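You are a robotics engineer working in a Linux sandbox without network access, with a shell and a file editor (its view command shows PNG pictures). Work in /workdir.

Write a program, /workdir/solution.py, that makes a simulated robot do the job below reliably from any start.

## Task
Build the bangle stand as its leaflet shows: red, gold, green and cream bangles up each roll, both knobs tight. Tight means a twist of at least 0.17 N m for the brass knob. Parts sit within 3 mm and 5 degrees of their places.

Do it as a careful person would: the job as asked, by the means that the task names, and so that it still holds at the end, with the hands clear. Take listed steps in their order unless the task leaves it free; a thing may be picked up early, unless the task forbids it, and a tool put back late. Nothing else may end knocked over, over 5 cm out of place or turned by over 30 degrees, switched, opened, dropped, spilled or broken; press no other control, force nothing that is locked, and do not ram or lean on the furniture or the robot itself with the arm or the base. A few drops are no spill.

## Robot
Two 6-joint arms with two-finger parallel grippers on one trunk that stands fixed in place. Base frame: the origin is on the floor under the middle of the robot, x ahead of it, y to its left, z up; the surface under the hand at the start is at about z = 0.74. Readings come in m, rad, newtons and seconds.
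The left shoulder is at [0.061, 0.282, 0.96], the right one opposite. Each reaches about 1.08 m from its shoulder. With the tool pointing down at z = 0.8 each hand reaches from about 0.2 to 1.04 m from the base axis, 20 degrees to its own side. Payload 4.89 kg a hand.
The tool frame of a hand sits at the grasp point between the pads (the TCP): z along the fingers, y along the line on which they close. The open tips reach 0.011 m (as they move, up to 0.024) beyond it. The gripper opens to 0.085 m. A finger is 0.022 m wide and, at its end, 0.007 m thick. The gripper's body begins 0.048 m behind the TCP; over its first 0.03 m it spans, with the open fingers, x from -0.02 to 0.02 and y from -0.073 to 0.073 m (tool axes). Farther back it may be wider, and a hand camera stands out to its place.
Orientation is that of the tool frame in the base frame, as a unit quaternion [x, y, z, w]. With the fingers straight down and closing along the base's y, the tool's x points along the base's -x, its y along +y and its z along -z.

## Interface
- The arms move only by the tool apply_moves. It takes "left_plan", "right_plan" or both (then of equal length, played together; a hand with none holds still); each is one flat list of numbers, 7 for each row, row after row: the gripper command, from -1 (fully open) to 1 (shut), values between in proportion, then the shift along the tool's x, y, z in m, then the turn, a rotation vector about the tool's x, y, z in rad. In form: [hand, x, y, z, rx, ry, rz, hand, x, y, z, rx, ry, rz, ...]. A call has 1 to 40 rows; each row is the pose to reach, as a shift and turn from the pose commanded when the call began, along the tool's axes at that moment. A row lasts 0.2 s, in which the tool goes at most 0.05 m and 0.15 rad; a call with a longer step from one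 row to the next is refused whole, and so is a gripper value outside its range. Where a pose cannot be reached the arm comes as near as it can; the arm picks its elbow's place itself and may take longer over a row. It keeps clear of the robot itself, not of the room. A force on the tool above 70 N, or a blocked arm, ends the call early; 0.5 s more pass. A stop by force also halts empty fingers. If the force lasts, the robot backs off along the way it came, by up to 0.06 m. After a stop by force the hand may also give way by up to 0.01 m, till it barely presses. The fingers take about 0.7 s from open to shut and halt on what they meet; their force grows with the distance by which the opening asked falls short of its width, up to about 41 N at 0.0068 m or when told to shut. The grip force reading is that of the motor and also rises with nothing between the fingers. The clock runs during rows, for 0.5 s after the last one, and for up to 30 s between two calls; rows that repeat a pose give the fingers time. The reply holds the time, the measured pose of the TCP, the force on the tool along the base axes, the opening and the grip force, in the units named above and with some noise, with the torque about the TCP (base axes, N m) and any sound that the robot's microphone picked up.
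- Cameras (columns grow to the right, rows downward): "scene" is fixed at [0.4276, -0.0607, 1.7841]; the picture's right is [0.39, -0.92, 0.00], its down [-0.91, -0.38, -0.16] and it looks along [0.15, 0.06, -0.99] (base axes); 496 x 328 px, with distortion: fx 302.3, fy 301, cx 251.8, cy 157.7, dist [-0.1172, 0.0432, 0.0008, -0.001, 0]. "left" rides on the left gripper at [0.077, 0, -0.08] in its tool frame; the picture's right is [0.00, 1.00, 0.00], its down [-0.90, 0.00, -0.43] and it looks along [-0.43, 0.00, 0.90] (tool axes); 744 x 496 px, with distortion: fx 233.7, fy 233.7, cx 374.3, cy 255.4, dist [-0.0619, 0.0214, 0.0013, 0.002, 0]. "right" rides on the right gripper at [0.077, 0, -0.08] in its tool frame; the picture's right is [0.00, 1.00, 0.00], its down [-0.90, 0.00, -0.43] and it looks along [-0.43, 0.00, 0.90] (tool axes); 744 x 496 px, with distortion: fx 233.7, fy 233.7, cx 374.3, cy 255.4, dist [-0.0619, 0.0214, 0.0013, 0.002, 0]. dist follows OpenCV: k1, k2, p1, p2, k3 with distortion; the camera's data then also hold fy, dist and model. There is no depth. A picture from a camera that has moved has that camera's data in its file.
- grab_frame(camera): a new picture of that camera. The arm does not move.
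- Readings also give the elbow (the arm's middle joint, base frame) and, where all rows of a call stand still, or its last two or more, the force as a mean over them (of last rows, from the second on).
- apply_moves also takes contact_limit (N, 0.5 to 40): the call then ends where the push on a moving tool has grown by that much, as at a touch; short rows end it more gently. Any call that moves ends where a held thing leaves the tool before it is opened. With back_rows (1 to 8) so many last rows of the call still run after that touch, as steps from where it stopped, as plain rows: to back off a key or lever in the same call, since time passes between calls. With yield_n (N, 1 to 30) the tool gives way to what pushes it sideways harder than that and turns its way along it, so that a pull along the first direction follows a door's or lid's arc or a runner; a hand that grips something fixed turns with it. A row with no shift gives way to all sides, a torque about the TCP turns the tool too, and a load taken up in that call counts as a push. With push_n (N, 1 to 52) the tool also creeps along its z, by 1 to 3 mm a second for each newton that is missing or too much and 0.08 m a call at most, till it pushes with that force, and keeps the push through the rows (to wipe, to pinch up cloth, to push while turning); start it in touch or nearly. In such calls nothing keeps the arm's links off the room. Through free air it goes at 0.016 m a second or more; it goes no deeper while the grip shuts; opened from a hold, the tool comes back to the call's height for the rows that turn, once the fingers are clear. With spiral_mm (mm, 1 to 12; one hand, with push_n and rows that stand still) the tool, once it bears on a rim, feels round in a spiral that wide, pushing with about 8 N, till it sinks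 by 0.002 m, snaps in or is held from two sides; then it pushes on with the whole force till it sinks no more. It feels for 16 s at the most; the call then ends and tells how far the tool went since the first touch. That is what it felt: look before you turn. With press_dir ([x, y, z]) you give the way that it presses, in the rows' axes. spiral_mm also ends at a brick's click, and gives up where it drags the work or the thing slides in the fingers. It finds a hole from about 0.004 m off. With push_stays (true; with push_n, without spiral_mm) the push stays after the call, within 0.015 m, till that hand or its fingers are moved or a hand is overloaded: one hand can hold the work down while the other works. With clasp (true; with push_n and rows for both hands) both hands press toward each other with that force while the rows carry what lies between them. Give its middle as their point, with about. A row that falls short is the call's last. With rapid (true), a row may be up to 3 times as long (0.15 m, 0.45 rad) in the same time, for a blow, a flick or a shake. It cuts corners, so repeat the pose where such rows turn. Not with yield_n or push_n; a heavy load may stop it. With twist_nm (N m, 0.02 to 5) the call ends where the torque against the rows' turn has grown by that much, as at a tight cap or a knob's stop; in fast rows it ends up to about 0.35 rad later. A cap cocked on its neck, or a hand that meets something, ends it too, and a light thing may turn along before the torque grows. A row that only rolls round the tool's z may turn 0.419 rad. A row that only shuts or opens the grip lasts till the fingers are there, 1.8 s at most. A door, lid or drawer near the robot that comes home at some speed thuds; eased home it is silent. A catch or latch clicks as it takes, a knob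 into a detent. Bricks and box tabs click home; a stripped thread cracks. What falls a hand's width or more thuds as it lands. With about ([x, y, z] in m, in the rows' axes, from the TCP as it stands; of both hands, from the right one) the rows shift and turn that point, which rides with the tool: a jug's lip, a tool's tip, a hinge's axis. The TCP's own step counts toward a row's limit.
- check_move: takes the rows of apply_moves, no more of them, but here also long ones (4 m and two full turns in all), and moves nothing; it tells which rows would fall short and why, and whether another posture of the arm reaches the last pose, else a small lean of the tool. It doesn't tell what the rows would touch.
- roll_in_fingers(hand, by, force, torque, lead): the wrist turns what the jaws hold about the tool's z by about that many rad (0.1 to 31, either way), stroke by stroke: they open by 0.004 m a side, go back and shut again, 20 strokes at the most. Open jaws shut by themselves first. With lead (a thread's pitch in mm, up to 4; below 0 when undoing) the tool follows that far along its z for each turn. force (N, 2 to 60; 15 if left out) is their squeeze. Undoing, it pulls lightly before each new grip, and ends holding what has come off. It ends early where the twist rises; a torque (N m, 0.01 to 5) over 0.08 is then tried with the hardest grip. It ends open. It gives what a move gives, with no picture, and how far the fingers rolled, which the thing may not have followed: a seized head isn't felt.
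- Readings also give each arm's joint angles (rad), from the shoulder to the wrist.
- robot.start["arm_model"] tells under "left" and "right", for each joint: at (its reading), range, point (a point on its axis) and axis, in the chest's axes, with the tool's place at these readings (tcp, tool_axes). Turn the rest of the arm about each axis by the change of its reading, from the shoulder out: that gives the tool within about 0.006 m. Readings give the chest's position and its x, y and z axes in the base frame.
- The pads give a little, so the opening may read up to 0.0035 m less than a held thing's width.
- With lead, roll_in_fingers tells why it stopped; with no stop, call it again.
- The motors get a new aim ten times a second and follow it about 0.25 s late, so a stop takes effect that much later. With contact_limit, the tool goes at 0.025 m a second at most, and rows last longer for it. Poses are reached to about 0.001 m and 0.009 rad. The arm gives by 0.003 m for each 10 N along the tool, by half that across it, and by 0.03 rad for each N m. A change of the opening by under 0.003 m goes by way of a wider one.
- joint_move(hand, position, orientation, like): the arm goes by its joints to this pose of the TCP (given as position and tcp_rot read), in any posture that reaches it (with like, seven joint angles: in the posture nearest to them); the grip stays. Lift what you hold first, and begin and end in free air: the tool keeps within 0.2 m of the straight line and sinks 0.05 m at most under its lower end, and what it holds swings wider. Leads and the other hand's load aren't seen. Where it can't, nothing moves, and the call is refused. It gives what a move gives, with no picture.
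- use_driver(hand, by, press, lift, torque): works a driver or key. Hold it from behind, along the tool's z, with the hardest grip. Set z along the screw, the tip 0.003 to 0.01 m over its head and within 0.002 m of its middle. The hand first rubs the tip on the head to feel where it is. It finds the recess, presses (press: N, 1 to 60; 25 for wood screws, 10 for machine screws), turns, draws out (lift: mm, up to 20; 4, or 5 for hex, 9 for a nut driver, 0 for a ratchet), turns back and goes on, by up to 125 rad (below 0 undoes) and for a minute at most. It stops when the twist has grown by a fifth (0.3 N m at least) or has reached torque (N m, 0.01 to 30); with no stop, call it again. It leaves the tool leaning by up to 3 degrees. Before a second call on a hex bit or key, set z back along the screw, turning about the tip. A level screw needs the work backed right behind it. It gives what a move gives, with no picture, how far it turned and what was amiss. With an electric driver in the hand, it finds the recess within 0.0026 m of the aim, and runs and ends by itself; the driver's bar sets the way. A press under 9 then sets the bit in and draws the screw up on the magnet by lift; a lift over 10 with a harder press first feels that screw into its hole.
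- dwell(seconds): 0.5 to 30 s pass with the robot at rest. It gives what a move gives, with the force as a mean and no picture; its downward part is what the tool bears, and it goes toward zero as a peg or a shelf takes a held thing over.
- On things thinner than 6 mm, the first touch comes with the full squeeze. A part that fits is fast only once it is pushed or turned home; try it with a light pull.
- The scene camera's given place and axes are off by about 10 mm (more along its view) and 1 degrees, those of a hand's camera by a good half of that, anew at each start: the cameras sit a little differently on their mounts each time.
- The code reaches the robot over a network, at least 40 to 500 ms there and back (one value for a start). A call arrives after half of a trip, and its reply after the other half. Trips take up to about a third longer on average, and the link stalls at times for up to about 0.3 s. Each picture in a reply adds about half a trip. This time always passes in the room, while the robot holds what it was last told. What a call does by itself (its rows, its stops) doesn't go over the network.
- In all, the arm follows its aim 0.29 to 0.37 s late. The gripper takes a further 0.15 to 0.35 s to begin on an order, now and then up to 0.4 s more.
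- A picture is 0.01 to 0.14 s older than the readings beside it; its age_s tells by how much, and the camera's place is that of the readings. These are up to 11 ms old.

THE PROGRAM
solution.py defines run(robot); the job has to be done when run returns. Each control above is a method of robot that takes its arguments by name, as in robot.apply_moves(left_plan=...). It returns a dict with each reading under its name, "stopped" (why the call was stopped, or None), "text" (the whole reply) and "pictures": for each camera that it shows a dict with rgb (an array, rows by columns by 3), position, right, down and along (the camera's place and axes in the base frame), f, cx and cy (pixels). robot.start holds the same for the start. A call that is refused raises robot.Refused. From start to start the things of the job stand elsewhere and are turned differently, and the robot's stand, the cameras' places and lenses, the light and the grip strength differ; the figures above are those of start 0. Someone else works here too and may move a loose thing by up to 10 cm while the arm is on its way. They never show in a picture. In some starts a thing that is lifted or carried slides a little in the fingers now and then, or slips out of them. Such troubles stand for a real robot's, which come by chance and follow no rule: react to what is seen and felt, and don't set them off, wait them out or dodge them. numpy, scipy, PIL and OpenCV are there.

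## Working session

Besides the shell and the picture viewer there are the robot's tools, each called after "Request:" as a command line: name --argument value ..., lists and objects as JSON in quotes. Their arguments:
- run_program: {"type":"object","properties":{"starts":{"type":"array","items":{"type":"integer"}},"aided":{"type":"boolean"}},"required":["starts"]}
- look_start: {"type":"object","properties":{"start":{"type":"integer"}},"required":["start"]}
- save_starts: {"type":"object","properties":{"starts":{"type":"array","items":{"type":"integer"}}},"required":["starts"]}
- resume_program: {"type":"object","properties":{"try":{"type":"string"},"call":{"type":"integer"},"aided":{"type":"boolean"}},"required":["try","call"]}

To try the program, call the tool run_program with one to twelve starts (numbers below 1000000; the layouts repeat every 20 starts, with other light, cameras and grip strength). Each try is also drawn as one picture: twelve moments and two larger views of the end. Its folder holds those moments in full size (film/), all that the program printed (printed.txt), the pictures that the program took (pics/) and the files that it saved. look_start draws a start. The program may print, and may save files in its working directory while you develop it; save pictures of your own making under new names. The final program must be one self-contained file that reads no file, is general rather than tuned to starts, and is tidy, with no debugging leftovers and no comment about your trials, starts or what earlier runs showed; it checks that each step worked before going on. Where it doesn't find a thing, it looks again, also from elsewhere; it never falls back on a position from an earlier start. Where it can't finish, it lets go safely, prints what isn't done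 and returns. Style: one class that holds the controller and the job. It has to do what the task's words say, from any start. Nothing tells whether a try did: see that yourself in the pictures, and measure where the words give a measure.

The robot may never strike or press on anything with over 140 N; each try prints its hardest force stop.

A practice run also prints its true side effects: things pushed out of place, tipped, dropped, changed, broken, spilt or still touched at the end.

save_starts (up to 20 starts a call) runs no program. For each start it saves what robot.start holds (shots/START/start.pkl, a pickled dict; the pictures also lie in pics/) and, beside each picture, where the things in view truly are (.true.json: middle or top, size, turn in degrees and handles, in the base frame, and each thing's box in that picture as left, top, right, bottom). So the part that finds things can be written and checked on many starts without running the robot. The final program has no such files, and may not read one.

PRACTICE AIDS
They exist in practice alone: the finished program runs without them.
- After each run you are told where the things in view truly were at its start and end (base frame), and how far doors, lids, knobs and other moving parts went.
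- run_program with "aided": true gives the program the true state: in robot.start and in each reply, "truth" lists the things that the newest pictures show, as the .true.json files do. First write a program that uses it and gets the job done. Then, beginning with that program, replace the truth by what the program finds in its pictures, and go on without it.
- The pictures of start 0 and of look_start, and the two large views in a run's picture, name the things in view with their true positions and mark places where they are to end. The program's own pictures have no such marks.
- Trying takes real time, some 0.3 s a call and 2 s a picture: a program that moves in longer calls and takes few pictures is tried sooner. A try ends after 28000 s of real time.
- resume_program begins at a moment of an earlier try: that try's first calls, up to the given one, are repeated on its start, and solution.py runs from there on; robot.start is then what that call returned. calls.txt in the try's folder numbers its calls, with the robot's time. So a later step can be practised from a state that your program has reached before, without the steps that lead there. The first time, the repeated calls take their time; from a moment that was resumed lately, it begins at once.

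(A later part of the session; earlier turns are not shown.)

Request:
run_program --starts '[1,2,3,4,6,8,11,15]' --aided true

```text
start 1: the program ran to its end; ended at 106 s after 69 calls; force stops 0; side effects: none; picture: runs/011_start1/film.png
truly, at the start (base frame, m): granite base middle [0.629, -0.04, 0.802], turned -99.0 degrees; bangle middle [0.594, 0.231, 0.747], turned -93.0 degrees; bangle middle [0.46, -0.169, 0.747], turned -122.0 degrees; bangle middle [0.582, -0.256, 0.747], turned 35.0 degrees; bangle middle [0.613, 0.131, 0.747], turned 156.0 degrees; bangle middle [0.505, 0.186, 0.747], turned 62.0 degrees; bangle middle [0.754, -0.098, 0.747], turned 98.0 degrees; bangle middle [0.737, -0.28, 0.747], turned -20.0 degrees; bangle middle [0.883, 0.262, 0.747], turned 31.0 degrees; flocked roll middle [0.764, 0.12, 0.779], turned 92.0 degrees; flocked roll middle [0.775, -0.015, 0.779], turned -109.0 degrees; carrying bar middle [0.458, -0.021, 0.746], turned -38.0 degrees; brass knob middle [0.722, 0.207, 0.751], turned -29.0 degrees; brass knob middle [0.551, -0.412, 0.751], turned -25.0 degrees; duster middle [0.583, 0.384, 0.746], its own corners [[0.501, 0.299, 0.744], [0.661, 0.305, 0.741], [0.649, 0.463, 0.743], [0.495, 0.458, 0.741]], 80% lying open; rag tray middle [0.75, 0.38, 0.757], turned -90.0 degrees
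truly, at the end (base frame, m): granite base middle [0.629, -0.04, 0.802], turned -99.0 degrees; bangle middle [0.594, 0.231, 0.747], turned -93.0 degrees; bangle middle [0.46, -0.169, 0.747], turned -122.0 degrees; bangle middle [0.613, 0.131, 0.747], turned 156.0 degrees; bangle middle [0.505, 0.186, 0.747], turned 62.0 degrees; bangle middle [0.754, -0.098, 0.747], turned 98.0 degrees; bangle middle [0.737, -0.28, 0.747], turned -20.0 degrees; bangle middle [0.883, 0.262, 0.747], turned 31.0 degrees; flocked roll middle [0.764, 0.12, 0.779], turned 92.0 degrees; flocked roll middle [0.775, -0.015, 0.779], turned -109.0 degrees; carrying bar middle [0.458, -0.021, 0.746], turned -38.0 degrees; brass knob middle [0.722, 0.207, 0.751], turned -29.0 degrees; duster middle [0.583, 0.384, 0.746], its own corners [[0.501, 0.299, 0.744], [0.661, 0.305, 0.741], [0.649, 0.463, 0.743], [0.495, 0.458, 0.741]], 80% lying open; rag tray middle [0.75, 0.38, 0.757], turned -90.0 degrees; sleeved shaft middle [0.55, 0.569, 0.746], turned -88.0 degrees; socket handle middle [0.605, 0.552, 0.751], turned 87.0 degrees

start 2: the program ran to its end; ended at 76 s after 61 calls; force stops 0; side effects: none; picture: runs/011_start2/film.png
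truly, at the start (base frame, m): granite base middle [0.535, -0.07, 0.802], turned 2.0 degrees; bangle middle [0.588, 0.172, 0.747], turned 79.0 degrees; bangle middle [0.75, -0.465, 0.747], turned -92.0 degrees; bangle middle [0.462, -0.36, 0.747], turned 93.0 degrees; bangle middle [0.319, 0.007, 0.747], turned 112.0 degrees; bangle middle [0.402, 0.189, 0.747], turned -8.0 degrees; bangle middle [0.592, -0.403, 0.747], turned 71.0 degrees; bangle middle [0.542, -0.209, 0.747], turned -173.0 degrees; bangle middle [0.578, 0.079, 0.747], turned -10.0 degrees; flocked roll middle [0.707, -0.115, 0.779], turned -95.0 degrees; flocked roll middle [0.628, -0.226, 0.779], turned -132.0 degrees; carrying bar middle [0.409, -0.219, 0.746], turned 91.0 degrees; brass knob middle [0.682, 0.192, 0.751], turned -158.0 degrees; brass knob middle [0.349, -0.265, 0.751], turned 106.0 degrees; duster middle [0.533, 0.334, 0.746], its own corners [[0.451, 0.249, 0.744], [0.611, 0.255, 0.741], [0.599, 0.413, 0.743], [0.445, 0.408, 0.741]], 80% lying open; bangle leaflet middle [0.872, -0.02, 0.873], turned -92.0 degrees
truly, at the end (base frame, m): granite base middle [0.535, -0.07, 0.802], turned 2.0 degrees; bangle middle [0.588, 0.172, 0.747], turned 79.0 degrees; bangle middle [0.75, -0.465, 0.747], turned -92.0 degrees; bangle middle [0.319, 0.007, 0.747], turned 112.0 degrees; bangle middle [0.402, 0.189, 0.747], turned -8.0 degrees; bangle middle [0.592, -0.403, 0.747], turned 71.0 degrees; bangle middle [0.542, -0.209, 0.747], turned -173.0 degrees; bangle middle [0.578, 0.079, 0.747], turned -10.0 degrees; flocked roll middle [0.707, -0.115, 0.779], turned -95.0 degrees; flocked roll middle [0.628, -0.226, 0.779], turned -132.0 degrees; carrying bar middle [0.409, -0.219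, 0.746], turned 91.0 degrees; brass knob middle [0.682, 0.192, 0.751], turned -158.0 degrees; brass knob middle [0.349, -0.265, 0.751], turned 106.0 degrees; duster middle [0.533, 0.334, 0.746], its own corners [[0.451, 0.249, 0.744], [0.611, 0.255, 0.741], [0.599, 0.413, 0.743], [0.445, 0.408, 0.741]], 80% lying open; rag tray middle [0.7, 0.33, 0.757], turned -90.0 degrees; socket handle middle [0.555, 0.502, 0.751], turned 87.0 degrees

start 3: the program ran to its end; ended at 86 s after 69 calls; force stops 0; side effects: none; picture: runs/011_start3/film.png
truly, at the start (base frame, m): granite base middle [0.639, 0.024, 0.802], turned -101.0 degrees; bangle middle [0.598, 0.262, 0.747], turned -16.0 degrees; bangle middle [0.59, -0.144, 0.747], turned 86.0 degrees; bangle middle [0.653, -0.354, 0.747], turned 168.0 degrees; bangle middle [0.771, -0.081, 0.747], turned 94.0 degrees; bangle middle [0.44, 0.056, 0.747], turned -141.0 degrees; bangle middle [0.678, -0.265, 0.747], turned 168.0 degrees; bangle middle [0.554, -0.289, 0.747], turned -180.0 degrees; bangle middle [0.416, 0.206, 0.747], turned -76.0 degrees; flocked roll middle [0.762, 0.087, 0.779], turned -158.0 degrees; flocked roll middle [0.805, -0.266, 0.779], turned 164.0 degrees; carrying bar middle [0.462, -0.113, 0.746], turned 33.0 degrees; brass knob middle [0.759, 0.202, 0.751], turned -70.0 degrees; brass knob middle [0.791, -0.161, 0.751], turned 68.0 degrees; clamp screw middle [0.62, -0.455, 0.754], turned 90.0 degrees; clamp screw middle [0.62, -0.485, 0.754], turned 90.0 degrees
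truly, at the end (base frame, m): granite base middle [0.639, 0.024, 0.802], turned -101.0 degrees; bangle middle [0.598, 0.262, 0.747], turned -16.0 degrees; bangle middle [0.59, -0.144, 0.747], turned 86.0 degrees; bangle middle [0.653, -0.354, 0.747], turned 168.0 degrees; bangle middle [0.771, -0.081, 0.747], turned 94.0 degrees; bangle middle [0.44, 0.056, 0.747], turned -141.0 degrees; bangle middle [0.678, -0.265, 0.747], turned 168.0 degrees; bangle middle [0.554, -0.289, 0.747], turned -180.0 degrees; bangle middle [0.416, 0.206, 0.747], turned -76.0 degrees; flocked roll middle [0.762, 0.087, 0.779], turned -158.0 degrees; flocked roll middle [0.805, -0.266, 0.779], turned 164.0 degrees; carrying bar middle [0.462, -0.113, 0.746], turned 33.0 degrees; brass knob middle [0.759, 0.202, 0.751], turned -70.0 degrees; brass knob middle [0.791, -0.161, 0.751], turned 68.0 degrees; duster middle [0.583, 0.434, 0.746], its own corners [[0.501, 0.349, 0.744], [0.661, 0.355, 0.741], [0.649, 0.513, 0.743], [0.495, 0.508, 0.741]], 80% lying open; rag tray middle [0.75, 0.43, 0.757], turned -90.0 degrees

start 4: the program ran to its end; ended at 82 s after 63 calls; force stops 0; side effects: none; picture: runs/011_start4/film.png
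truly, at the start (base frame, m): granite base middle [0.585, 0.005, 0.802], turned -91.0 degrees; bangle middle [0.381, 0.041, 0.747], turned -13.0 degrees; bangle middle [0.372, -0.089, 0.747], turned -25.0 degrees; bangle middle [0.699, -0.294, 0.747], turned 74.0 degrees; bangle middle [0.578, 0.174, 0.747], turned 165.0 degrees; bangle middle [0.472, 0.179, 0.747], turned -171.0 degrees; bangle middle [0.557, -0.173, 0.747], turned 111.0 degrees; bangle middle [0.439, -0.248, 0.747], turned 154.0 degrees; bangle middle [0.701, 0.132, 0.747], turned 20.0 degrees; flocked roll middle [0.694, 0.027, 0.779], turned -54.0 degrees; flocked roll middle [0.685, -0.136, 0.779], turned -98.0 degrees; carrying bar middle [0.5, 0.01, 0.746], turned -88.0 degrees; brass knob middle [0.481, 0.278, 0.751], turned -126.0 degrees; brass knob middle [0.453, -0.323, 0.751], turned 138.0 degrees; clamp screw middle [0.57, -0.455, 0.754], turned 90.0 degrees; clamp screw middle [0.57, -0.485, 0.754], turned 90.0 degrees
truly, at the end (base frame, m): granite base middle [0.585, 0.005, 0.802], turned -91.0 degrees; bangle middle [0.381, 0.041, 0.747], turned -13.0 degrees; bangle middle [0.372, -0.089, 0.747], turned -25.0 degrees; bangle middle [0.699, -0.294, 0.747], turned 74.0 degrees; bangle middle [0.578, 0.174, 0.747], turned 165.0 degrees; bangle middle [0.472, 0.179, 0.747], turned -171.0 degrees; bangle middle [0.557, -0.173, 0.747], turned 111.0 degrees; bangle middle [0.701, 0.132, 0.747], turned 20.0 degrees; flocked roll middle [0.694, 0.027, 0.779], turned -54.0 degrees; flocked roll middle [0.685, -0.136, 0.779], turned -98.0 degrees; carrying bar middle [0.5, 0.01, 0.746], turned -88.0 degrees; brass knob middle [0.481, 0.278, 0.751], turned -126.0 degrees; brass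 knob middle [0.453, -0.323, 0.751], turned 138.0 degrees; duster middle [0.533, 0.434, 0.746], its own corners [[0.451, 0.349, 0.744], [0.611, 0.355, 0.741], [0.599, 0.513, 0.743], [0.445, 0.508, 0.741]], 80% lying open; rag tray middle [0.7, 0.43, 0.757], turned -90.0 degrees; bangle leaflet middle [0.873, 0.036, 0.873], turned -90.0 degrees

start 6: the program ran to its end; ended at 86 s after 58 calls; force stops 0; side effects: none; picture: runs/011_start6/film.png
truly, at the start (base frame, m): granite base middle [0.737, 0.065, 0.802], turned -92.0 degrees; bangle middle [0.574, 0.24, 0.747], turned -147.0 degrees; bangle middle [0.653, -0.204, 0.747], turned 75.0 degrees; bangle middle [0.876, -0.223, 0.747], turned -24.0 degrees; bangle middle [0.638, 0.344, 0.747], turned 93.0 degrees; bangle middle [0.668, 0.216, 0.747], turned 177.0 degrees; bangle middle [0.548, -0.057, 0.747], turned 4.0 degrees; bangle middle [0.593, 0.121, 0.747], turned 122.0 degrees; bangle middle [0.846, 0.262, 0.747], turned 19.0 degrees; flocked roll middle [0.88, 0.075, 0.779], turned -20.0 degrees; flocked roll middle [0.745, -0.141, 0.779], turned -33.0 degrees; carrying bar middle [0.577, 0.011, 0.746], turned 1.0 degrees; brass knob middle [0.836, 0.159, 0.751], turned 51.0 degrees; brass knob middle [0.831, 0.008, 0.751], turned 96.0 degrees; leg clamp middle [0.67, -0.405, 0.744], turned 0.0 degrees; clamp screw middle [0.72, -0.405, 0.754], turned 90.0 degrees
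truly, at the end (base frame, m): granite base middle [0.737, 0.065, 0.802], turned -92.0 degrees; bangle middle [0.574, 0.24, 0.747], turned -147.0 degrees; bangle middle [0.653, -0.204, 0.747], turned 75.0 degrees; bangle middle [0.876, -0.223, 0.747], turned -24.0 degrees; bangle middle [0.638, 0.344, 0.747], turned 93.0 degrees; bangle middle [0.668, 0.216, 0.747], turned 177.0 degrees; bangle middle [0.548, -0.057, 0.747], turned 4.0 degrees; bangle middle [0.593, 0.121, 0.747], turned 122.0 degrees; bangle middle [0.846, 0.262, 0.747], turned 19.0 degrees; flocked roll middle [0.88, 0.075, 0.779], turned -20.0 degrees; flocked roll middle [0.745, -0.141, 0.779], turned -33.0 degrees; carrying bar middle [0.577, 0.011, 0.746], turned 1.0 degrees; brass knob middle [0.836, 0.159, 0.751], turned 51.0 degrees; brass knob middle [0.831, 0.008, 0.751], turned 96.0 degrees; duster middle [0.683, 0.484, 0.746], its own corners [[0.601, 0.399, 0.744], [0.761, 0.405, 0.741], [0.749, 0.563, 0.743], [0.595, 0.558, 0.741]], 80% lying open; leg clamp middle [0.67, -0.405, 0.744], turned 0.0 degrees

start 8: the program ran to its end; ended at 95 s after 72 calls; force stops 1, the hardest at 104 N; side effects: none; picture: runs/011_start8/film.png
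truly, at the start (base frame, m): granite base middle [0.645, -0.037, 0.802], turned 10.0 degrees; bangle middle [0.517, 0.247, 0.747], turned 88.0 degrees; bangle middle [0.631, -0.203, 0.747], turned 124.0 degrees; bangle middle [0.331, -0.217, 0.747], turned -28.0 degrees; bangle middle [0.757, 0.228, 0.747], turned -166.0 degrees; bangle middle [0.399, 0.197, 0.747], turned 163.0 degrees; bangle middle [0.609, -0.346, 0.747], turned 52.0 degrees; bangle middle [0.518, -0.24, 0.747], turned -30.0 degrees; bangle middle [0.633, 0.205, 0.747], turned -113.0 degrees; flocked roll middle [0.648, 0.086, 0.779], turned -19.0 degrees; flocked roll middle [0.758, -0.34, 0.779], turned -94.0 degrees; carrying bar middle [0.451, -0.064, 0.746], turned -127.0 degrees; brass knob middle [0.896, 0.223, 0.751], turned -160.0 degrees; brass knob middle [0.52, -0.323, 0.751], turned 167.0 degrees; clamp screw middle [0.57, -0.505, 0.754], turned 90.0 degrees; leg clamp middle [0.52, -0.505, 0.744], turned 0.0 degrees
truly, at the end (base frame, m): granite base middle [0.645, -0.037, 0.802], turned 10.0 degrees; bangle middle [0.517, 0.247, 0.747], turned 88.0 degrees; bangle middle [0.631, -0.203, 0.747], turned 124.0 degrees; bangle middle [0.331, -0.217, 0.747], turned -28.0 degrees; bangle middle [0.757, 0.228, 0.747], turned -166.0 degrees; bangle middle [0.399, 0.197, 0.747], turned 163.0 degrees; bangle middle [0.609, -0.346, 0.747], turned 52.0 degrees; bangle middle [0.518, -0.24, 0.747], turned -30.0 degrees; bangle middle [0.633, 0.205, 0.747], turned -113.0 degrees; flocked roll middle [0.648, 0.086, 0.779], turned -19.0 degrees; flocked roll middle [0.758, -0.34, 0.779], turned -94.0 degrees; carrying bar middle [0.451, -0.064, 0.746], turned -127.0 degrees; brass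 knob middle [0.896, 0.223, 0.751], turned -160.0 degrees; duster middle [0.532, 0.384, 0.746], its own corners [[0.451, 0.3, 0.744], [0.611, 0.305, 0.741], [0.599, 0.463, 0.743], [0.444, 0.458, 0.741]], 80% lying open; rag tray middle [0.7, 0.38, 0.757], turned -90.0 degrees; socket handle middle [0.554, 0.552, 0.751], turned 87.0 degrees

start 11: the program ran to its end; ended at 90 s after 64 calls; force stops 0; side effects: none; picture: runs/011_start11/film.png
truly, at the start (base frame, m): granite base middle [0.728, -0.002, 0.802], turned 96.0 degrees; bangle middle [0.455, 0.233, 0.747], turned 172.0 degrees; bangle middle [0.604, -0.126, 0.747], turned -102.0 degrees; bangle middle [0.484, -0.262, 0.747], turned 146.0 degrees; bangle middle [0.516, 0.131, 0.747], turned -64.0 degrees; bangle middle [0.612, 0.085, 0.747], turned 170.0 degrees; bangle middle [0.685, -0.289, 0.747], turned 40.0 degrees; bangle middle [0.737, -0.401, 0.747], turned -90.0 degrees; bangle middle [0.765, 0.189, 0.747], turned 83.0 degrees; flocked roll middle [0.607, -0.009, 0.779], turned 157.0 degrees; flocked roll middle [0.794, -0.222, 0.779], turned 7.0 degrees; carrying bar middle [0.484, -0.089, 0.746], turned -138.0 degrees; brass knob middle [0.873, 0.22, 0.751], turned -49.0 degrees; brass knob middle [0.833, -0.344, 0.751], turned 134.0 degrees; leg clamp middle [0.62, -0.505, 0.744], turned 0.0 degrees; clamp screw middle [0.67, -0.505, 0.754], turned 90.0 degrees
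truly, at the end (base frame, m): granite base middle [0.728, -0.002, 0.802], turned 96.0 degrees; bangle middle [0.455, 0.233, 0.747], turned 172.0 degrees; bangle middle [0.604, -0.126, 0.747], turned -102.0 degrees; bangle middle [0.484, -0.262, 0.747], turned 146.0 degrees; bangle middle [0.516, 0.131, 0.747], turned -64.0 degrees; bangle middle [0.612, 0.085, 0.747], turned 170.0 degrees; bangle middle [0.685, -0.289, 0.747], turned 40.0 degrees; bangle middle [0.765, 0.189, 0.747], turned 83.0 degrees; flocked roll middle [0.607, -0.009, 0.779], turned 157.0 degrees; flocked roll middle [0.794, -0.222, 0.779], turned 7.0 degrees; carrying bar middle [0.484, -0.089, 0.746], turned -138.0 degrees; brass knob middle [0.873, 0.22, 0.751], turned -49.0 degrees; duster middle [0.632, 0.384, 0.746], its own corners [[0.551, 0.3, 0.744], [0.711, 0.305, 0.741], [0.699, 0.463, 0.743], [0.544, 0.458, 0.741]], 80% lying open; rag tray middle [0.8, 0.38, 0.757], turned -90.0 degrees

start 15: the program ran to its end; ended at 82 s after 67 calls; force stops 0; side effects: none; picture: runs/011_start15/film.png
truly, at the start (base frame, m): granite base middle [0.793, 0.063, 0.802], turned -19.0 degrees; bangle middle [0.524, 0.265, 0.747], turned 166.0 degrees; bangle middle [0.573, -0.087, 0.747], turned -154.0 degrees; bangle middle [0.821, -0.27, 0.747], turned -115.0 degrees; bangle middle [0.766, 0.21, 0.747], turned 148.0 degrees; bangle middle [0.671, 0.22, 0.747], turned 169.0 degrees; bangle middle [0.666, -0.297, 0.747], turned -133.0 degrees; bangle middle [0.685, -0.092, 0.747], turned 177.0 degrees; bangle middle [0.75, 0.326, 0.747], turned -144.0 degrees; flocked roll middle [0.869, 0.265, 0.779], turned -38.0 degrees; flocked roll middle [0.796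, -0.108, 0.779], turned -19.0 degrees; carrying bar middle [0.606, 0.087, 0.746], turned 103.0 degrees; brass knob middle [0.91, 0.356, 0.751], turned -8.0 degrees; brass knob middle [0.744, -0.214, 0.751], turned -11.0 degrees; duster middle [0.683, 0.484, 0.746], its own corners [[0.601, 0.399, 0.744], [0.761, 0.405, 0.741], [0.749, 0.563, 0.743], [0.595, 0.558, 0.741]], 80% lying open; leg clamp middle [0.67, -0.405, 0.744], turned 0.0 degrees
truly, at the end (base frame, m): granite base middle [0.793, 0.063, 0.802], turned -19.0 degrees; bangle middle [0.524, 0.265, 0.747], turned 166.0 degrees; bangle middle [0.573, -0.087, 0.747], turned -154.0 degrees; bangle middle [0.821, -0.27, 0.747], turned -115.0 degrees; bangle middle [0.766, 0.21, 0.747], turned 148.0 degrees; bangle middle [0.671, 0.22, 0.747], turned 169.0 degrees; bangle middle [0.666, -0.297, 0.747], turned -133.0 degrees; bangle middle [0.685, -0.092, 0.747], turned 177.0 degrees; bangle middle [0.75, 0.326, 0.747], turned -144.0 degrees; flocked roll middle [0.869, 0.265, 0.779], turned -38.0 degrees; flocked roll middle [0.796, -0.108, 0.779], turned -19.0 degrees; carrying bar middle [0.606, 0.087, 0.746], turned 103.0 degrees; brass knob middle [0.91, 0.356, 0.751], turned -8.0 degrees; brass knob middle [0.744, -0.214, 0.751], turned -11.0 degrees; duster middle [0.683, 0.484, 0.746], its own corners [[0.601, 0.399, 0.744], [0.761, 0.405, 0.741], [0.749, 0.563, 0.743], [0.595, 0.558, 0.741]], 80% lying open; leg clamp middle [0.67, -0.405, 0.744], turned 0.0 degrees
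```

```bash
cd /workdir; ls -d runs/*; for d in runs/01[1-8]*; do stat -c '%w %y %n' $d/solution.py $d/log.pkl | cut -c12-20,48-56,72-; done
```

```text
runs/002_start1
runs/003_start0
runs/004_start0
runs/005_start0
runs/006_start0
runs/007_start0
runs/008_start0
runs/009_start0
runs/010_start0
runs/011_start1
runs/011_start11
runs/011_start15
runs/011_start2
runs/011_start3
runs/011_start4
runs/011_start6
runs/011_start8
20:02:34.20:02:34. runs/011_start1/solution.py
20:03:48.20:03:48. runs/011_start1/log.pkl
20:02:32.20:02:32. runs/011_start11/solution.py
20:03:38.20:03:38. runs/011_start11/log.pkl
20:02:10.20:02:10. runs/011_start15/solution.py
20:03:12.20:03:12. runs/011_start15/log.pkl
20:02:08.20:02:08. runs/011_start2/solution.py
20:03:09.20:03:09. runs/011_start2/log.pkl
20:02:33.20:02:33. runs/011_start3/solution.py
20:03:39.20:03:39. runs/011_start3/log.pkl
20:02:34.20:02:34. runs/011_start4/solution.py
20:03:37.20:03:37. runs/011_start4/log.pkl
20:02:08.20:02:08. runs/011_start6/solution.py
20:03:10.20:03:10. runs/011_start6/log.pkl
20:02:08.20:02:08. runs/011_start8/solution.py
20:03:22.20:03:22. runs/011_start8/log.pkl
```

```bash
cd /workdir; ls; ls runs; ls runs/011_start8 runs/011_start8/film | head -60; cat dev/lib0.py; cat dev/e9.py
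```

```text
dev
pics
runs
shots
solution.py
start0
tmp
002_start1
003_start0
004_start0
005_start0
006_start0
007_start0
008_start0
009_start0
010_start0
011_start1
011_start11
011_start15
011_start2
011_start3
011_start4
011_start6
011_start8
runs/011_start8:
calls.txt
film
film.png
log.pkl
pics
printed.txt
solution.py

runs/011_start8/film:
00_0s.png
01_12s.png
02_17s.png
03_30s.png
04_35s.png
05_46s.png
06_52s.png
07_63s.png
08_70s.png
09_83s.png
10_89s.png
11_95s.png
import numpy as np, cv2, json, pickle, os
from scipy.spatial.transform import Rotation as Ro

def down(yaw, pitch=0.0, roll=0.0):
    return Ro.from_euler('z', yaw, degrees=True) * Ro.from_euler('y', -pitch, degrees=True) * Ro.from_euler('x', roll, degrees=True) * Ro.from_quat([0,1,0,0])

class C:
    def __init__(s, robot):
        s.r = robot; s.last = robot.start; s.grip = {'left': -1, 'right': -1}
        s.cmd = {h: s.pose(h) for h in s.grip}; s.log=[]
    def pose(s, h):
        return np.array(s.last[h+'_position']), Ro.from_quat(s.last[h+'_tcp_rot'])
    def rep(s,h,tag):
        p,R=s.pose(h); pc,Rc=s.cmd[h]; L=s.last
        print(tag,h,'t',L.get('clock'),'p',np.round(p,4),'err',np.round((p-pc)*1000,1),'rot',np.round((R*Rc.inv()).as_rotvec()*1000,0),'F',L[h+'_ft_force'],'T',L[h+'_ft_torque'],'gap',L[h+'_finger_gap'],L[h+'_gripper_force'],(L['stopped'] or '')[:30])
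        extra=[l for l in L['text'].split('\n') if not l.startswith(('left_','right_','chest','clock','left joints','right joints','stopped in row'))]
        if extra: print('   TEXT',extra)
    def go(s, h, p=None, R=None, v=0.04, hold=0, **kw):
        p0, R0 = s.cmd[h]
        R = R0 if R is None else R
        p = p0 if p is None else np.array(p,float)
        d = R0.inv().apply(p-p0); w = (R0.inv()*R).as_rotvec()
        n = int(max(1, np.ceil(np.linalg.norm(d)/v), np.ceil(np.linalg.norm(w)/0.14)))
        rows = []
        for i in list(range(1, n+1))+[n]*hold:
            rows += [s.grip[h], *(d*i/n), *(w*i/n)]
        s.last = s.r.apply_moves(**{h+'_plan': [float(x) for x in rows]}, **kw)
        s.cmd[h]=(p,R)
        s.rep(h,'go')
        pm=s.pose(h)[0]
        if s.last['stopped'] and np.linalg.norm(p-p0)>1e-6:
            e=(p-p0)/np.linalg.norm(p-p0); s.cmd[h]=(p0+e*((pm-p0)@e),R)
    def rel(s,h,d,**kw): s.go(h,s.cmd[h][0]+np.array(d),**kw)
    def fingers(s,h,gap):
        s.grip[h]=float(np.clip(1-2*gap/0.085,-1,1)); s.go(h,hold=2)
    def dwell(s,h,t=0.5):
        s.last=s.r.dwell(seconds=t); s.rep(h,'dwell')
    def shot(s, h, tag=''):
        r = s.r.grab_frame(camera=h)
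        s.log.append(dict(tag=tag,hand=h,pic=r['pictures'][h],truth=r.get('truth'),last={k:v for k,v in s.last.items() if k not in('pictures',)}))
        return r
    def save(s):
        pickle.dump(s.log,open('log.pkl','wb'))
def run(robot):
    c = C(robot); c.rep=lambda *a:None
    T=robot.start['truth']
    B=np.array([t for t in T if t['name']=='granite base'][0]['centre'][:2]+[0.762])
    park={'left':[0.42,0.45,1.02],'right':[0.42,-0.45,1.02]}
    def view(h,target,yaw,pitch,height,ahead,tag):
        R=down(yaw,pitch); cam=R.apply([0.077,0,-0.08]); f=np.array([np.cos(np.radians(yaw)),np.sin(np.radians(yaw)),0])
        c.go(h,np.array(target)+[0,0,height]-ahead*f-cam,R,hold=1); c.shot(h,tag)
    c.go('right',park['right'])
    for h,sg in [('left',1),('right',-1)]:
        view(h,[0.42,0.2*sg,0.74],0,0,0.36,0,'survey')
        view(h,[0.68,0.2*sg,0.74],0,0,0.34,0,'survey')
        for yaw,pitch,height,ahead in [(-60*sg,0,0.27,0.06),(0,15,0.24,0.14),(0,-10,0.28,-0.01),(60*sg,0,0.26,0.05)]:
            view(h,B,yaw,pitch,height,ahead,'cal')
        for n in ['bangle','bangle','brass knob','carrying bar','flocked roll']:
            l=[t for t in T if t['name']==n and t['centre'][1]*sg>0 and t['centre'][0]<0.9]
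            if not l: continue
            t=l[np.random.RandomState(len(c.log)).randint(len(l))]; P=np.array(t['centre'][:2]+[0.74])
            view(h,P,0,0,0.25,0.07,'look '+n)
            z=0.85 if n=='flocked roll' else 0.81
            if np.linalg.norm(P[:2]-B[:2])>0.18:
                c.go(h,[P[0],P[1],z],hold=1); c.shot(h,'pre '+n); c.go(h,[P[0],P[1],0.92])
        c.go(h,park[h],down(0))
    c.go('left',[0.5,0.2,1.0],down(0)); c.go('right',[0.46,-0.12,1.02],down(90,30),hold=1); c.shot('right','other hand')
    c.save()
```

```bash
cd /workdir; cat runs/011_start8/calls.txt | cut -c1-220; cat runs/011_start8/printed.txt | cut -c1-300 | tail -30
```

```text
1 1.8 s apply_moves
2 3.4 s apply_moves
3 3.6 s grab_frame
4 6.1 s apply_moves
5 6.3 s grab_frame
6 9.0 s apply_moves
7 9.2 s grab_frame
8 11.9 s apply_moves
9 12.1 s grab_frame
10 14.0 s apply_moves
11 14.2 s grab_frame
12 16.9 s apply_moves
13 17.1 s grab_frame
14 20.0 s apply_moves
15 20.1 s grab_frame
16 21.9 s apply_moves
17 22.0 s grab_frame
18 23.6 s apply_moves
19 26.0 s apply_moves
20 26.1 s grab_frame
21 27.9 s apply_moves
22 28.0 s grab_frame
23 29.6 s apply_moves
24 32.0 s apply_moves
25 32.1 s grab_frame
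26 33.5 s apply_moves
27 33.7 s grab_frame
28 34.8 s apply_moves
29 37.2 s apply_moves
30 37.4 s grab_frame
31 40.7 s apply_moves
32 43.1 s apply_moves
33 43.3 s grab_frame
34 45.8 s apply_moves
35 46.0 s grab_frame
36 48.7 s apply_moves
37 48.9 s grab_frame
38 51.6 s apply_moves
39 51.8 s grab_frame
40 53.7 s apply_moves
41 53.9 s grab_frame
42 56.6 s apply_moves
43 56.8 s grab_frame
44 59.7 s apply_moves
45 59.9 s grab_frame
46 61.6 s apply_moves
47 61.7 s grab_frame
48 63.3 s apply_moves
49 64.5 s apply_moves
50 64.7 s grab_frame
51 66.4 s apply_moves
52 66.5 s grab_frame
53 68.1 s apply_moves
54 70.3 s apply_moves
55 70.5 s grab_frame
56 72.2 s apply_moves
57 72.3 s grab_frame
58 73.8 s apply_moves
59 76.3 s apply_moves
60 76.5 s grab_frame
61 78.2 s apply_moves
62 78.4 s grab_frame
63 79.9 s apply_moves
64 83.1 s apply_moves
65 83.3 s grab_frame
66 84.8 s apply_moves
67 85.0 s grab_frame
68 86.3 s apply_moves
69 89.1 s apply_moves
70 91.4 s apply_moves
71 94.8 s apply_moves
72 95.0 s grab_frame
```

```bash
cd /workdir; cat > tmp/l.py <<'E'
import pickle,sys,numpy as np
L=pickle.load(open(sys.argv[1]+'/log.pkl','rb'))
for i,e in enumerate(L):
    h=e['hand'];l=e['last']
    print(i,e['tag'],h,l['clock'],l[h+'_position'],np.round(l[h+'_tcp_rot'],3),l[h+'_ft_force'],l['stopped'],np.round(l[h+'_joint angles'],2))
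E
python tmp/l.py runs/011_start8; cat tmp/mont.py tmp/geo.py tmp/cal0.py
```

```text
0 survey left 3.4 [0.4978, 0.2007, 1.0207] [-0.001  1.    -0.001  0.   ] [0.1, -0.3, -0.1] None [ 0.19 -0.    0.    1.89  1.89  1.57  0.19]
1 survey left 6.1 [0.7573, 0.1984, 0.9986] [ 0.     1.     0.    -0.001] [-1.1, -0.4, -0.1] None [0.12 0.58 0.   1.18 1.76 1.57 0.12]
2 cal left 9.0 [0.6531, -0.0511, 0.9512] [0.501 0.865 0.001 0.002] [-0.7, -0.3, -0.3] None [ 0.49  0.68  0.    1.15  1.83  1.57 -0.56]
3 cal left 11.9 [0.5997, -0.0375, 0.9451] [ 0.001  0.992 -0.002  0.13 ] [1.7, -0.8, -0.3] None [0.56 0.49 0.   1.55 2.26 1.7  0.54]
4 cal left 14.0 [0.7157, -0.037, 0.9498] [ 0.002  0.996 -0.001 -0.088] [0.0, 0.4, -0.3] None [0.42 0.9  0.   0.72 1.46 1.5  0.41]
5 cal left 16.9 [0.6581, -0.0135, 0.9417] [-0.5    0.866  0.     0.001] [-0.8, 0.3, 0.2] None [0.44 0.64 0.   1.24 1.88 1.57 1.49]
6 look bangle left 20.0 [0.4067, 0.1955, 0.9106] [-0.001  1.     0.001  0.001] [0.7, -0.1, 0.3] None [ 0.25 -0.06  0.    2.26  2.2   1.57  0.25]
7 pre bangle left 21.9 [0.3991, 0.1972, 0.8099] [-0.001  1.     0.002  0.001] [-0.4, -0.8, -0.3] None [0.25 0.16 0.   2.4  2.56 1.57 0.25]
8 look bangle left 26.0 [0.6404, 0.2068, 0.9113] [-0.001  1.     0.002  0.   ] [0.4, 0.2, -0.2] None [0.13 0.4  0.   1.7  2.1  1.57 0.14]
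9 pre bangle left 27.9 [0.6338, 0.2056, 0.8106] [-0.001  1.     0.002  0.001] [-0.1, 0.0, 0.0] None [0.14 0.53 0.   1.81 2.34 1.57 0.14]
10 look brass knob left 32.0 [0.9028, 0.2237, 0.9161] [ 0.003  1.    -0.005  0.002] [-6.3, 0.2, 9.3] None [0.07 1.02 0.   0.61 1.64 1.56 0.06]
11 pre brass knob left 33.5 [0.8986, 0.2184, 0.8988] [ 0.023  0.999 -0.04   0.015] [-0.7, 0.4, 1.1] stopped in row 3 (left hand): the force on the tool passed its limit at 104 N (the readings are from after the stop); the commanded pose is now the measured one [0.06 0.98 0.   0.74 1.76 1.49 0.01]
12 look flocked roll left 37.2 [0.6455, 0.0917, 0.9134] [ 0.018  0.999 -0.03   0.014] [0.0, 0.4, 0.2] None [0.29 0.49 0.   1.57 2.11 1.52 0.26]
13 survey right 43.1 [0.4951, -0.2015, 1.0197] [-0.001  1.    -0.001  0.   ] [0.1, 0.4, -0.2] None [ 0.19 -0.01  0.    1.9   1.89  1.57  0.19]
14 survey right 45.8 [0.755, -0.201, 0.9993] [ 0.     1.     0.    -0.001] [-0.6, 0.1, -0.8] None [0.12 0.58 0.   1.18 1.76 1.57 0.12]
15 cal right 48.7 [0.6517, -0.0232, 0.9518] [-0.499  0.867  0.    -0.002] [0.7, 0.0, -0.5] None [ 0.4   0.57  0.    1.32  1.89  1.57 -0.64]
16 cal right 51.6 [0.598, -0.0383, 0.9453] [0.    0.992 0.    0.13 ] [0.9, 0.5, -0.6] None [0.45 0.38 0.   1.72 2.33 1.68 0.44]
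17 cal right 53.7 [0.7138, -0.0404, 0.9479] [-0.001  0.996  0.001 -0.088] [-0.1, -1.0, 0.3] None [0.33 0.77 0.   0.96 1.56 1.51 0.32]
18 cal right 56.6 [0.6559, -0.0618, 0.9422] [ 0.499  0.867  0.    -0.003] [-0.3, -0.3, -0.4] None [0.35 0.54 0.   1.4  1.94 1.57 1.39]
19 look bangle right 59.7 [0.3361, -0.2182, 0.9079] [ 0.001  1.     0.    -0.001] [-0.4, 0.1, 0.6] None [ 0.23 -0.26  0.    2.43  2.17  1.57  0.23]
20 pre bangle right 61.6 [0.3306, -0.2182, 0.8091] [ 0.001  1.     0.    -0.001] [-0.3, -0.1, 0.5] None [0.23 0.01 0.   2.58 2.59 1.57 0.24]
21 look bangle right 64.5 [0.3367, -0.2186, 0.909] [ 0.002  1.     0.    -0.001] [0.6, 0.3, -0.5] None [ 0.23 -0.26  0.    2.43  2.16  1.57  0.23]
22 pre bangle right 66.4 [0.3286, -0.2196, 0.81] [ 0.001  1.     0.    -0.001] [0.9, -0.5, 0.5] None [0.23 0.   0.   2.58 2.58 1.57 0.23]
23 look brass knob right 70.3 [0.5229, -0.3232, 0.9094] [ 0.001  1.     0.    -0.002] [-0.2, 0.2, 0.6] None [-0.08  0.09  0.    2.11  2.2   1.57 -0.08]
24 pre brass knob right 72.2 [0.5175, -0.3238, 0.8095] [ 0.001  1.     0.    -0.001] [0.9, 0.3, 0.9] None [-0.08  0.28  0.    2.23  2.51  1.57 -0.08]
25 look carrying bar right 76.3 [0.4541, -0.0637, 0.9121] [ 0.002  1.    -0.001 -0.001] [0.0, 0.3, 0.1] None [0.48 0.22 0.   1.95 2.17 1.57 0.48]
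26 pre carrying bar right 78.2 [0.4511, -0.0651, 0.811] [ 0.002  1.     0.    -0.001] [-0.3, -0.7, -0.3] None [0.48 0.39 0.   2.06 2.44 1.57 0.48]
27 look flocked roll right 83.1 [0.762, -0.3409, 0.9105] [ 0.001  1.     0.    -0.002] [0.3, -0.6, -0.4] None [-0.08  0.59  0.    1.4   1.99  1.57 -0.08]
28 pre flocked roll right 84.8 [0.7555, -0.3414, 0.8505] [ 0.002  1.     0.    -0.001] [-1.0, -1.5, 0.1] None [-0.08  0.64  0.    1.48  2.13  1.57 -0.08]
29 other hand right 94.8 [0.4585, -0.12, 1.0214] [ 0.684 -0.682 -0.184 -0.183] [-0.3, 0.4, 0.0] None [ 0.11 -0.1   0.    2.09  2.05  1.05 -1.45]
import sys,pickle,cv2,numpy as np
def mont(ims,cols=2,scale=1):
    ims=[cv2.resize(i,None,fx=scale,fy=scale,interpolation=cv2.INTER_AREA if scale<1 else cv2.INTER_CUBIC) for i in ims]
    while len(ims)%cols: ims.append(np.zeros_like(ims[0]))
    return np.vstack([np.hstack(ims[i:i+cols]) for i in range(0,len(ims),cols)])
def wr(n,im): cv2.imwrite(f'/workdir/tmp/{n}.png',np.ascontiguousarray(im[...,::-1]))
import sys; sys.path.insert(0,'/workdir/tmp')
from mont import *
from scipy.spatial.transform import Rotation as Ro
np.set_printoptions(suppress=True,linewidth=200)
def given(p):
    R=np.array([p['right'],p['down'],p['along']]).T
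    return np.array(p['position']),Ro.from_matrix(R).as_matrix()
def campose(p,x,off):
    t,R=given(p); t=t-off+R@x[3:6]; R=R@Ro.from_rotvec(x[:3]).as_matrix(); return t,R
def proj(p,P,x,off):
    t,R=campose(p,x,off)
    q=(P-t)@R; a=q[...,0]/q[...,2]; b=q[...,1]/q[...,2]; r2=a*a+b*b
    k1,k2,p1,p2,_=p['dist']
    g=1+k1*r2+k2*r2*r2
    return np.stack([(p['f'])*(a*g+2*p1*a*b+p2*(r2+2*a*a))+p['cx'],(p['fy'])*(b*g+p1*(r2+2*b*b)+2*p2*a*b)+p['cy']],-1)
def plane(p,x,off,o,u,v,ru,rv,res=0.0001,step=0.005):
    a,b=np.meshgrid(np.arange(-ru,ru,res),np.arange(-rv,rv,res))
    m=proj(p,np.array(o)+a[...,None]*np.array(u)+b[...,None]*np.array(v),x,off).astype(np.float32)
    im=cv2.remap(p['rgb'],m[...,0],m[...,1],cv2.INTER_CUBIC)
    im=(255*(im/255.)**0.7).astype(np.uint8)
    if step:
      for i in range(-40,41):
        for j in range(-40,41):
            cv2.circle(im,(int(round((ru+i*step)/res)),int(round((rv+j*step)/res))),2 if (i==0 or j==0) else 1,(0,255,255),-1)
    return im
def side(p,x,off,o,ru,rv,res=0.0001):
    t,R=campose(p,x,off); d=np.array(o)-t; d[2]=0; d/=np.linalg.norm(d)
    return plane(p,x,off,o,[d[1],-d[0],0],[0,0,-1],ru,rv,res)
import sys; sys.path.insert(0,'tmp')
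from mont import *
from scipy.spatial.transform import Rotation as Ro
from scipy.optimize import least_squares
L=pickle.load(open('runs/004_start0/log.pkl','rb'))
def given(p):
    R=np.array([p['right'],p['down'],p['along']]).T
    return np.array(p['position']),Ro.from_matrix(R).as_matrix()
for l in L[:12]:
    t,R=given(l['pic']); T=Ro.from_quat(l['last']['right_tcp_rot']); p=np.array(l['last']['right_position'])
    print(np.round(T.inv().apply(t-p)*1000,2), np.round((T.inv()*Ro.from_matrix(R)).as_euler('xyz',degrees=True),2), l['pic']['age_s'])
def proj(p,P,x):
    t,R=given(p); t=t+R@x[3:6]; R=R@Ro.from_rotvec(x[:3]).as_matrix()
    q=(P-t)@R; a=q[...,0]/q[...,2]; b=q[...,1]/q[...,2]; r2=a*a+b*b
    k1,k2,p1,p2,_=p['dist']; k1=k1+x[9]; k2=k2+x[10]
    g=1+k1*r2+k2*r2*r2
    return np.stack([(p['f']+x[6])*(a*g+2*p1*a*b+p2*(r2+2*a*a))+p['cx']+x[7],(p['fy']+x[6])*(b*g+p1*(r2+2*b*b)+2*p2*a*b)+p['cy']+x[8]],-1)
c=np.array([0.681,0.056]); yaw=np.radians(-85); u=np.array([np.cos(yaw),np.sin(yaw)]); v=np.array([-u[1],u[0]])
res=0.0005
def grid(z):
    a,b=np.meshgrid(np.arange(-0.125,0.125,res),np.arange(-0.07,0.07,res))
    xy=c+a[...,None]*u+b[...,None]*v
    return np.dstack([xy,np.full(a.shape,z)])
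def ortho(p,x,z):
    m=proj(p,grid(z),x).astype(np.float32)
    return cv2.remap(p['rgb'],m[...,0],m[...,1],cv2.INTER_CUBIC),m
x=np.zeros(11); z=0.758
ids=list(range(14))
for it in range(3):
    O=[ortho(L[i]['pic'],x,z) for i in ids]
    G=[cv2.cvtColor(o[0],cv2.COLOR_RGB2GRAY).astype(np.float32) for o in O]
    G=[cv2.GaussianBlur(g,(0,0),1.2)-cv2.GaussianBlur(g,(0,0),8) for g in G]
    ref=4; obs=[]; n=0; S=30 if it==0 else 8; w=20
    for cy in range(80,201,30):
        for cx in range(90,411,30):
            T=G[ref][cy-w:cy+w+1,cx-w:cx+w+1]
            for k in range(len(ids)):
                r=cv2.matchTemplate(G[k][cy-w-S:cy+w+S+1,cx-w-S:cx+w+S+1],T,cv2.TM_CCOEFF_NORMED)
                _,mx,_,(j,i)=cv2.minMaxLoc(r)
                if mx<0.75 or min(i,j)==0 or max(i,j)==2*S: continue
                dx=j-S+0.5*(r[i,j-1]-r[i,j+1])/(r[i,j-1]-2*r[i,j]+r[i,j+1]); dy=i-S+0.5*(r[i-1,j]-r[i+1,j])/(r[i-1,j]-2*r[i,j]+r[i+1,j])
                px=cv2.getRectSubPix(O[k][1][...,0].copy(),(1,1),(cx+dx,cy+dy))[0,0],cv2.getRectSubPix(O[k][1][...,1].copy(),(1,1),(cx+dx,cy+dy))[0,0]
                obs.append((k,n,*px))
            n+=1
    obs=np.array(obs); K=obs[:,0].astype(int); N=obs[:,1].astype(int)
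    P0=np.array([grid(z)[cy,cx,:2] for cy in range(80,201,30) for cx in range(90,411,30)])
    for free in ([6] if it<2 else [11,6]):
        def f(y):
            xx=np.zeros(11); xx[:free]=y[:free]; P=np.c_[y[12:].reshape(-1,2),np.full(n,y[11])]
            r=np.zeros((len(obs),2))
            for k in range(len(ids)):
                m=K==k; r[m]=proj(L[ids[k]]['pic'],P[N[m]],xx)-obs[m,2:]
            return r.ravel()
        s=least_squares(f,np.r_[x,z,P0.ravel()],loss='soft_l1',f_scale=0.3,x_scale='jac')
        x=np.zeros(11); x[:free]=s.x[:free]; z=s.x[11]; r=s.fun.reshape(-1,2)
        print(it,free,len(obs),'rot deg',np.degrees(x[:3]).round(3),'t mm',(x[3:6]*1000).round(2),'intr',x[6:].round(4),'z',round(z,5),'rms',r.std().round(3))
    print([(int((K==k).sum()),r[K==k].mean(0).round(2).tolist()) for k in range(len(ids))])
np.save('tmp/x0.npy',x)
wr('a',mont([o[0] for o in O[:12]],3))
```

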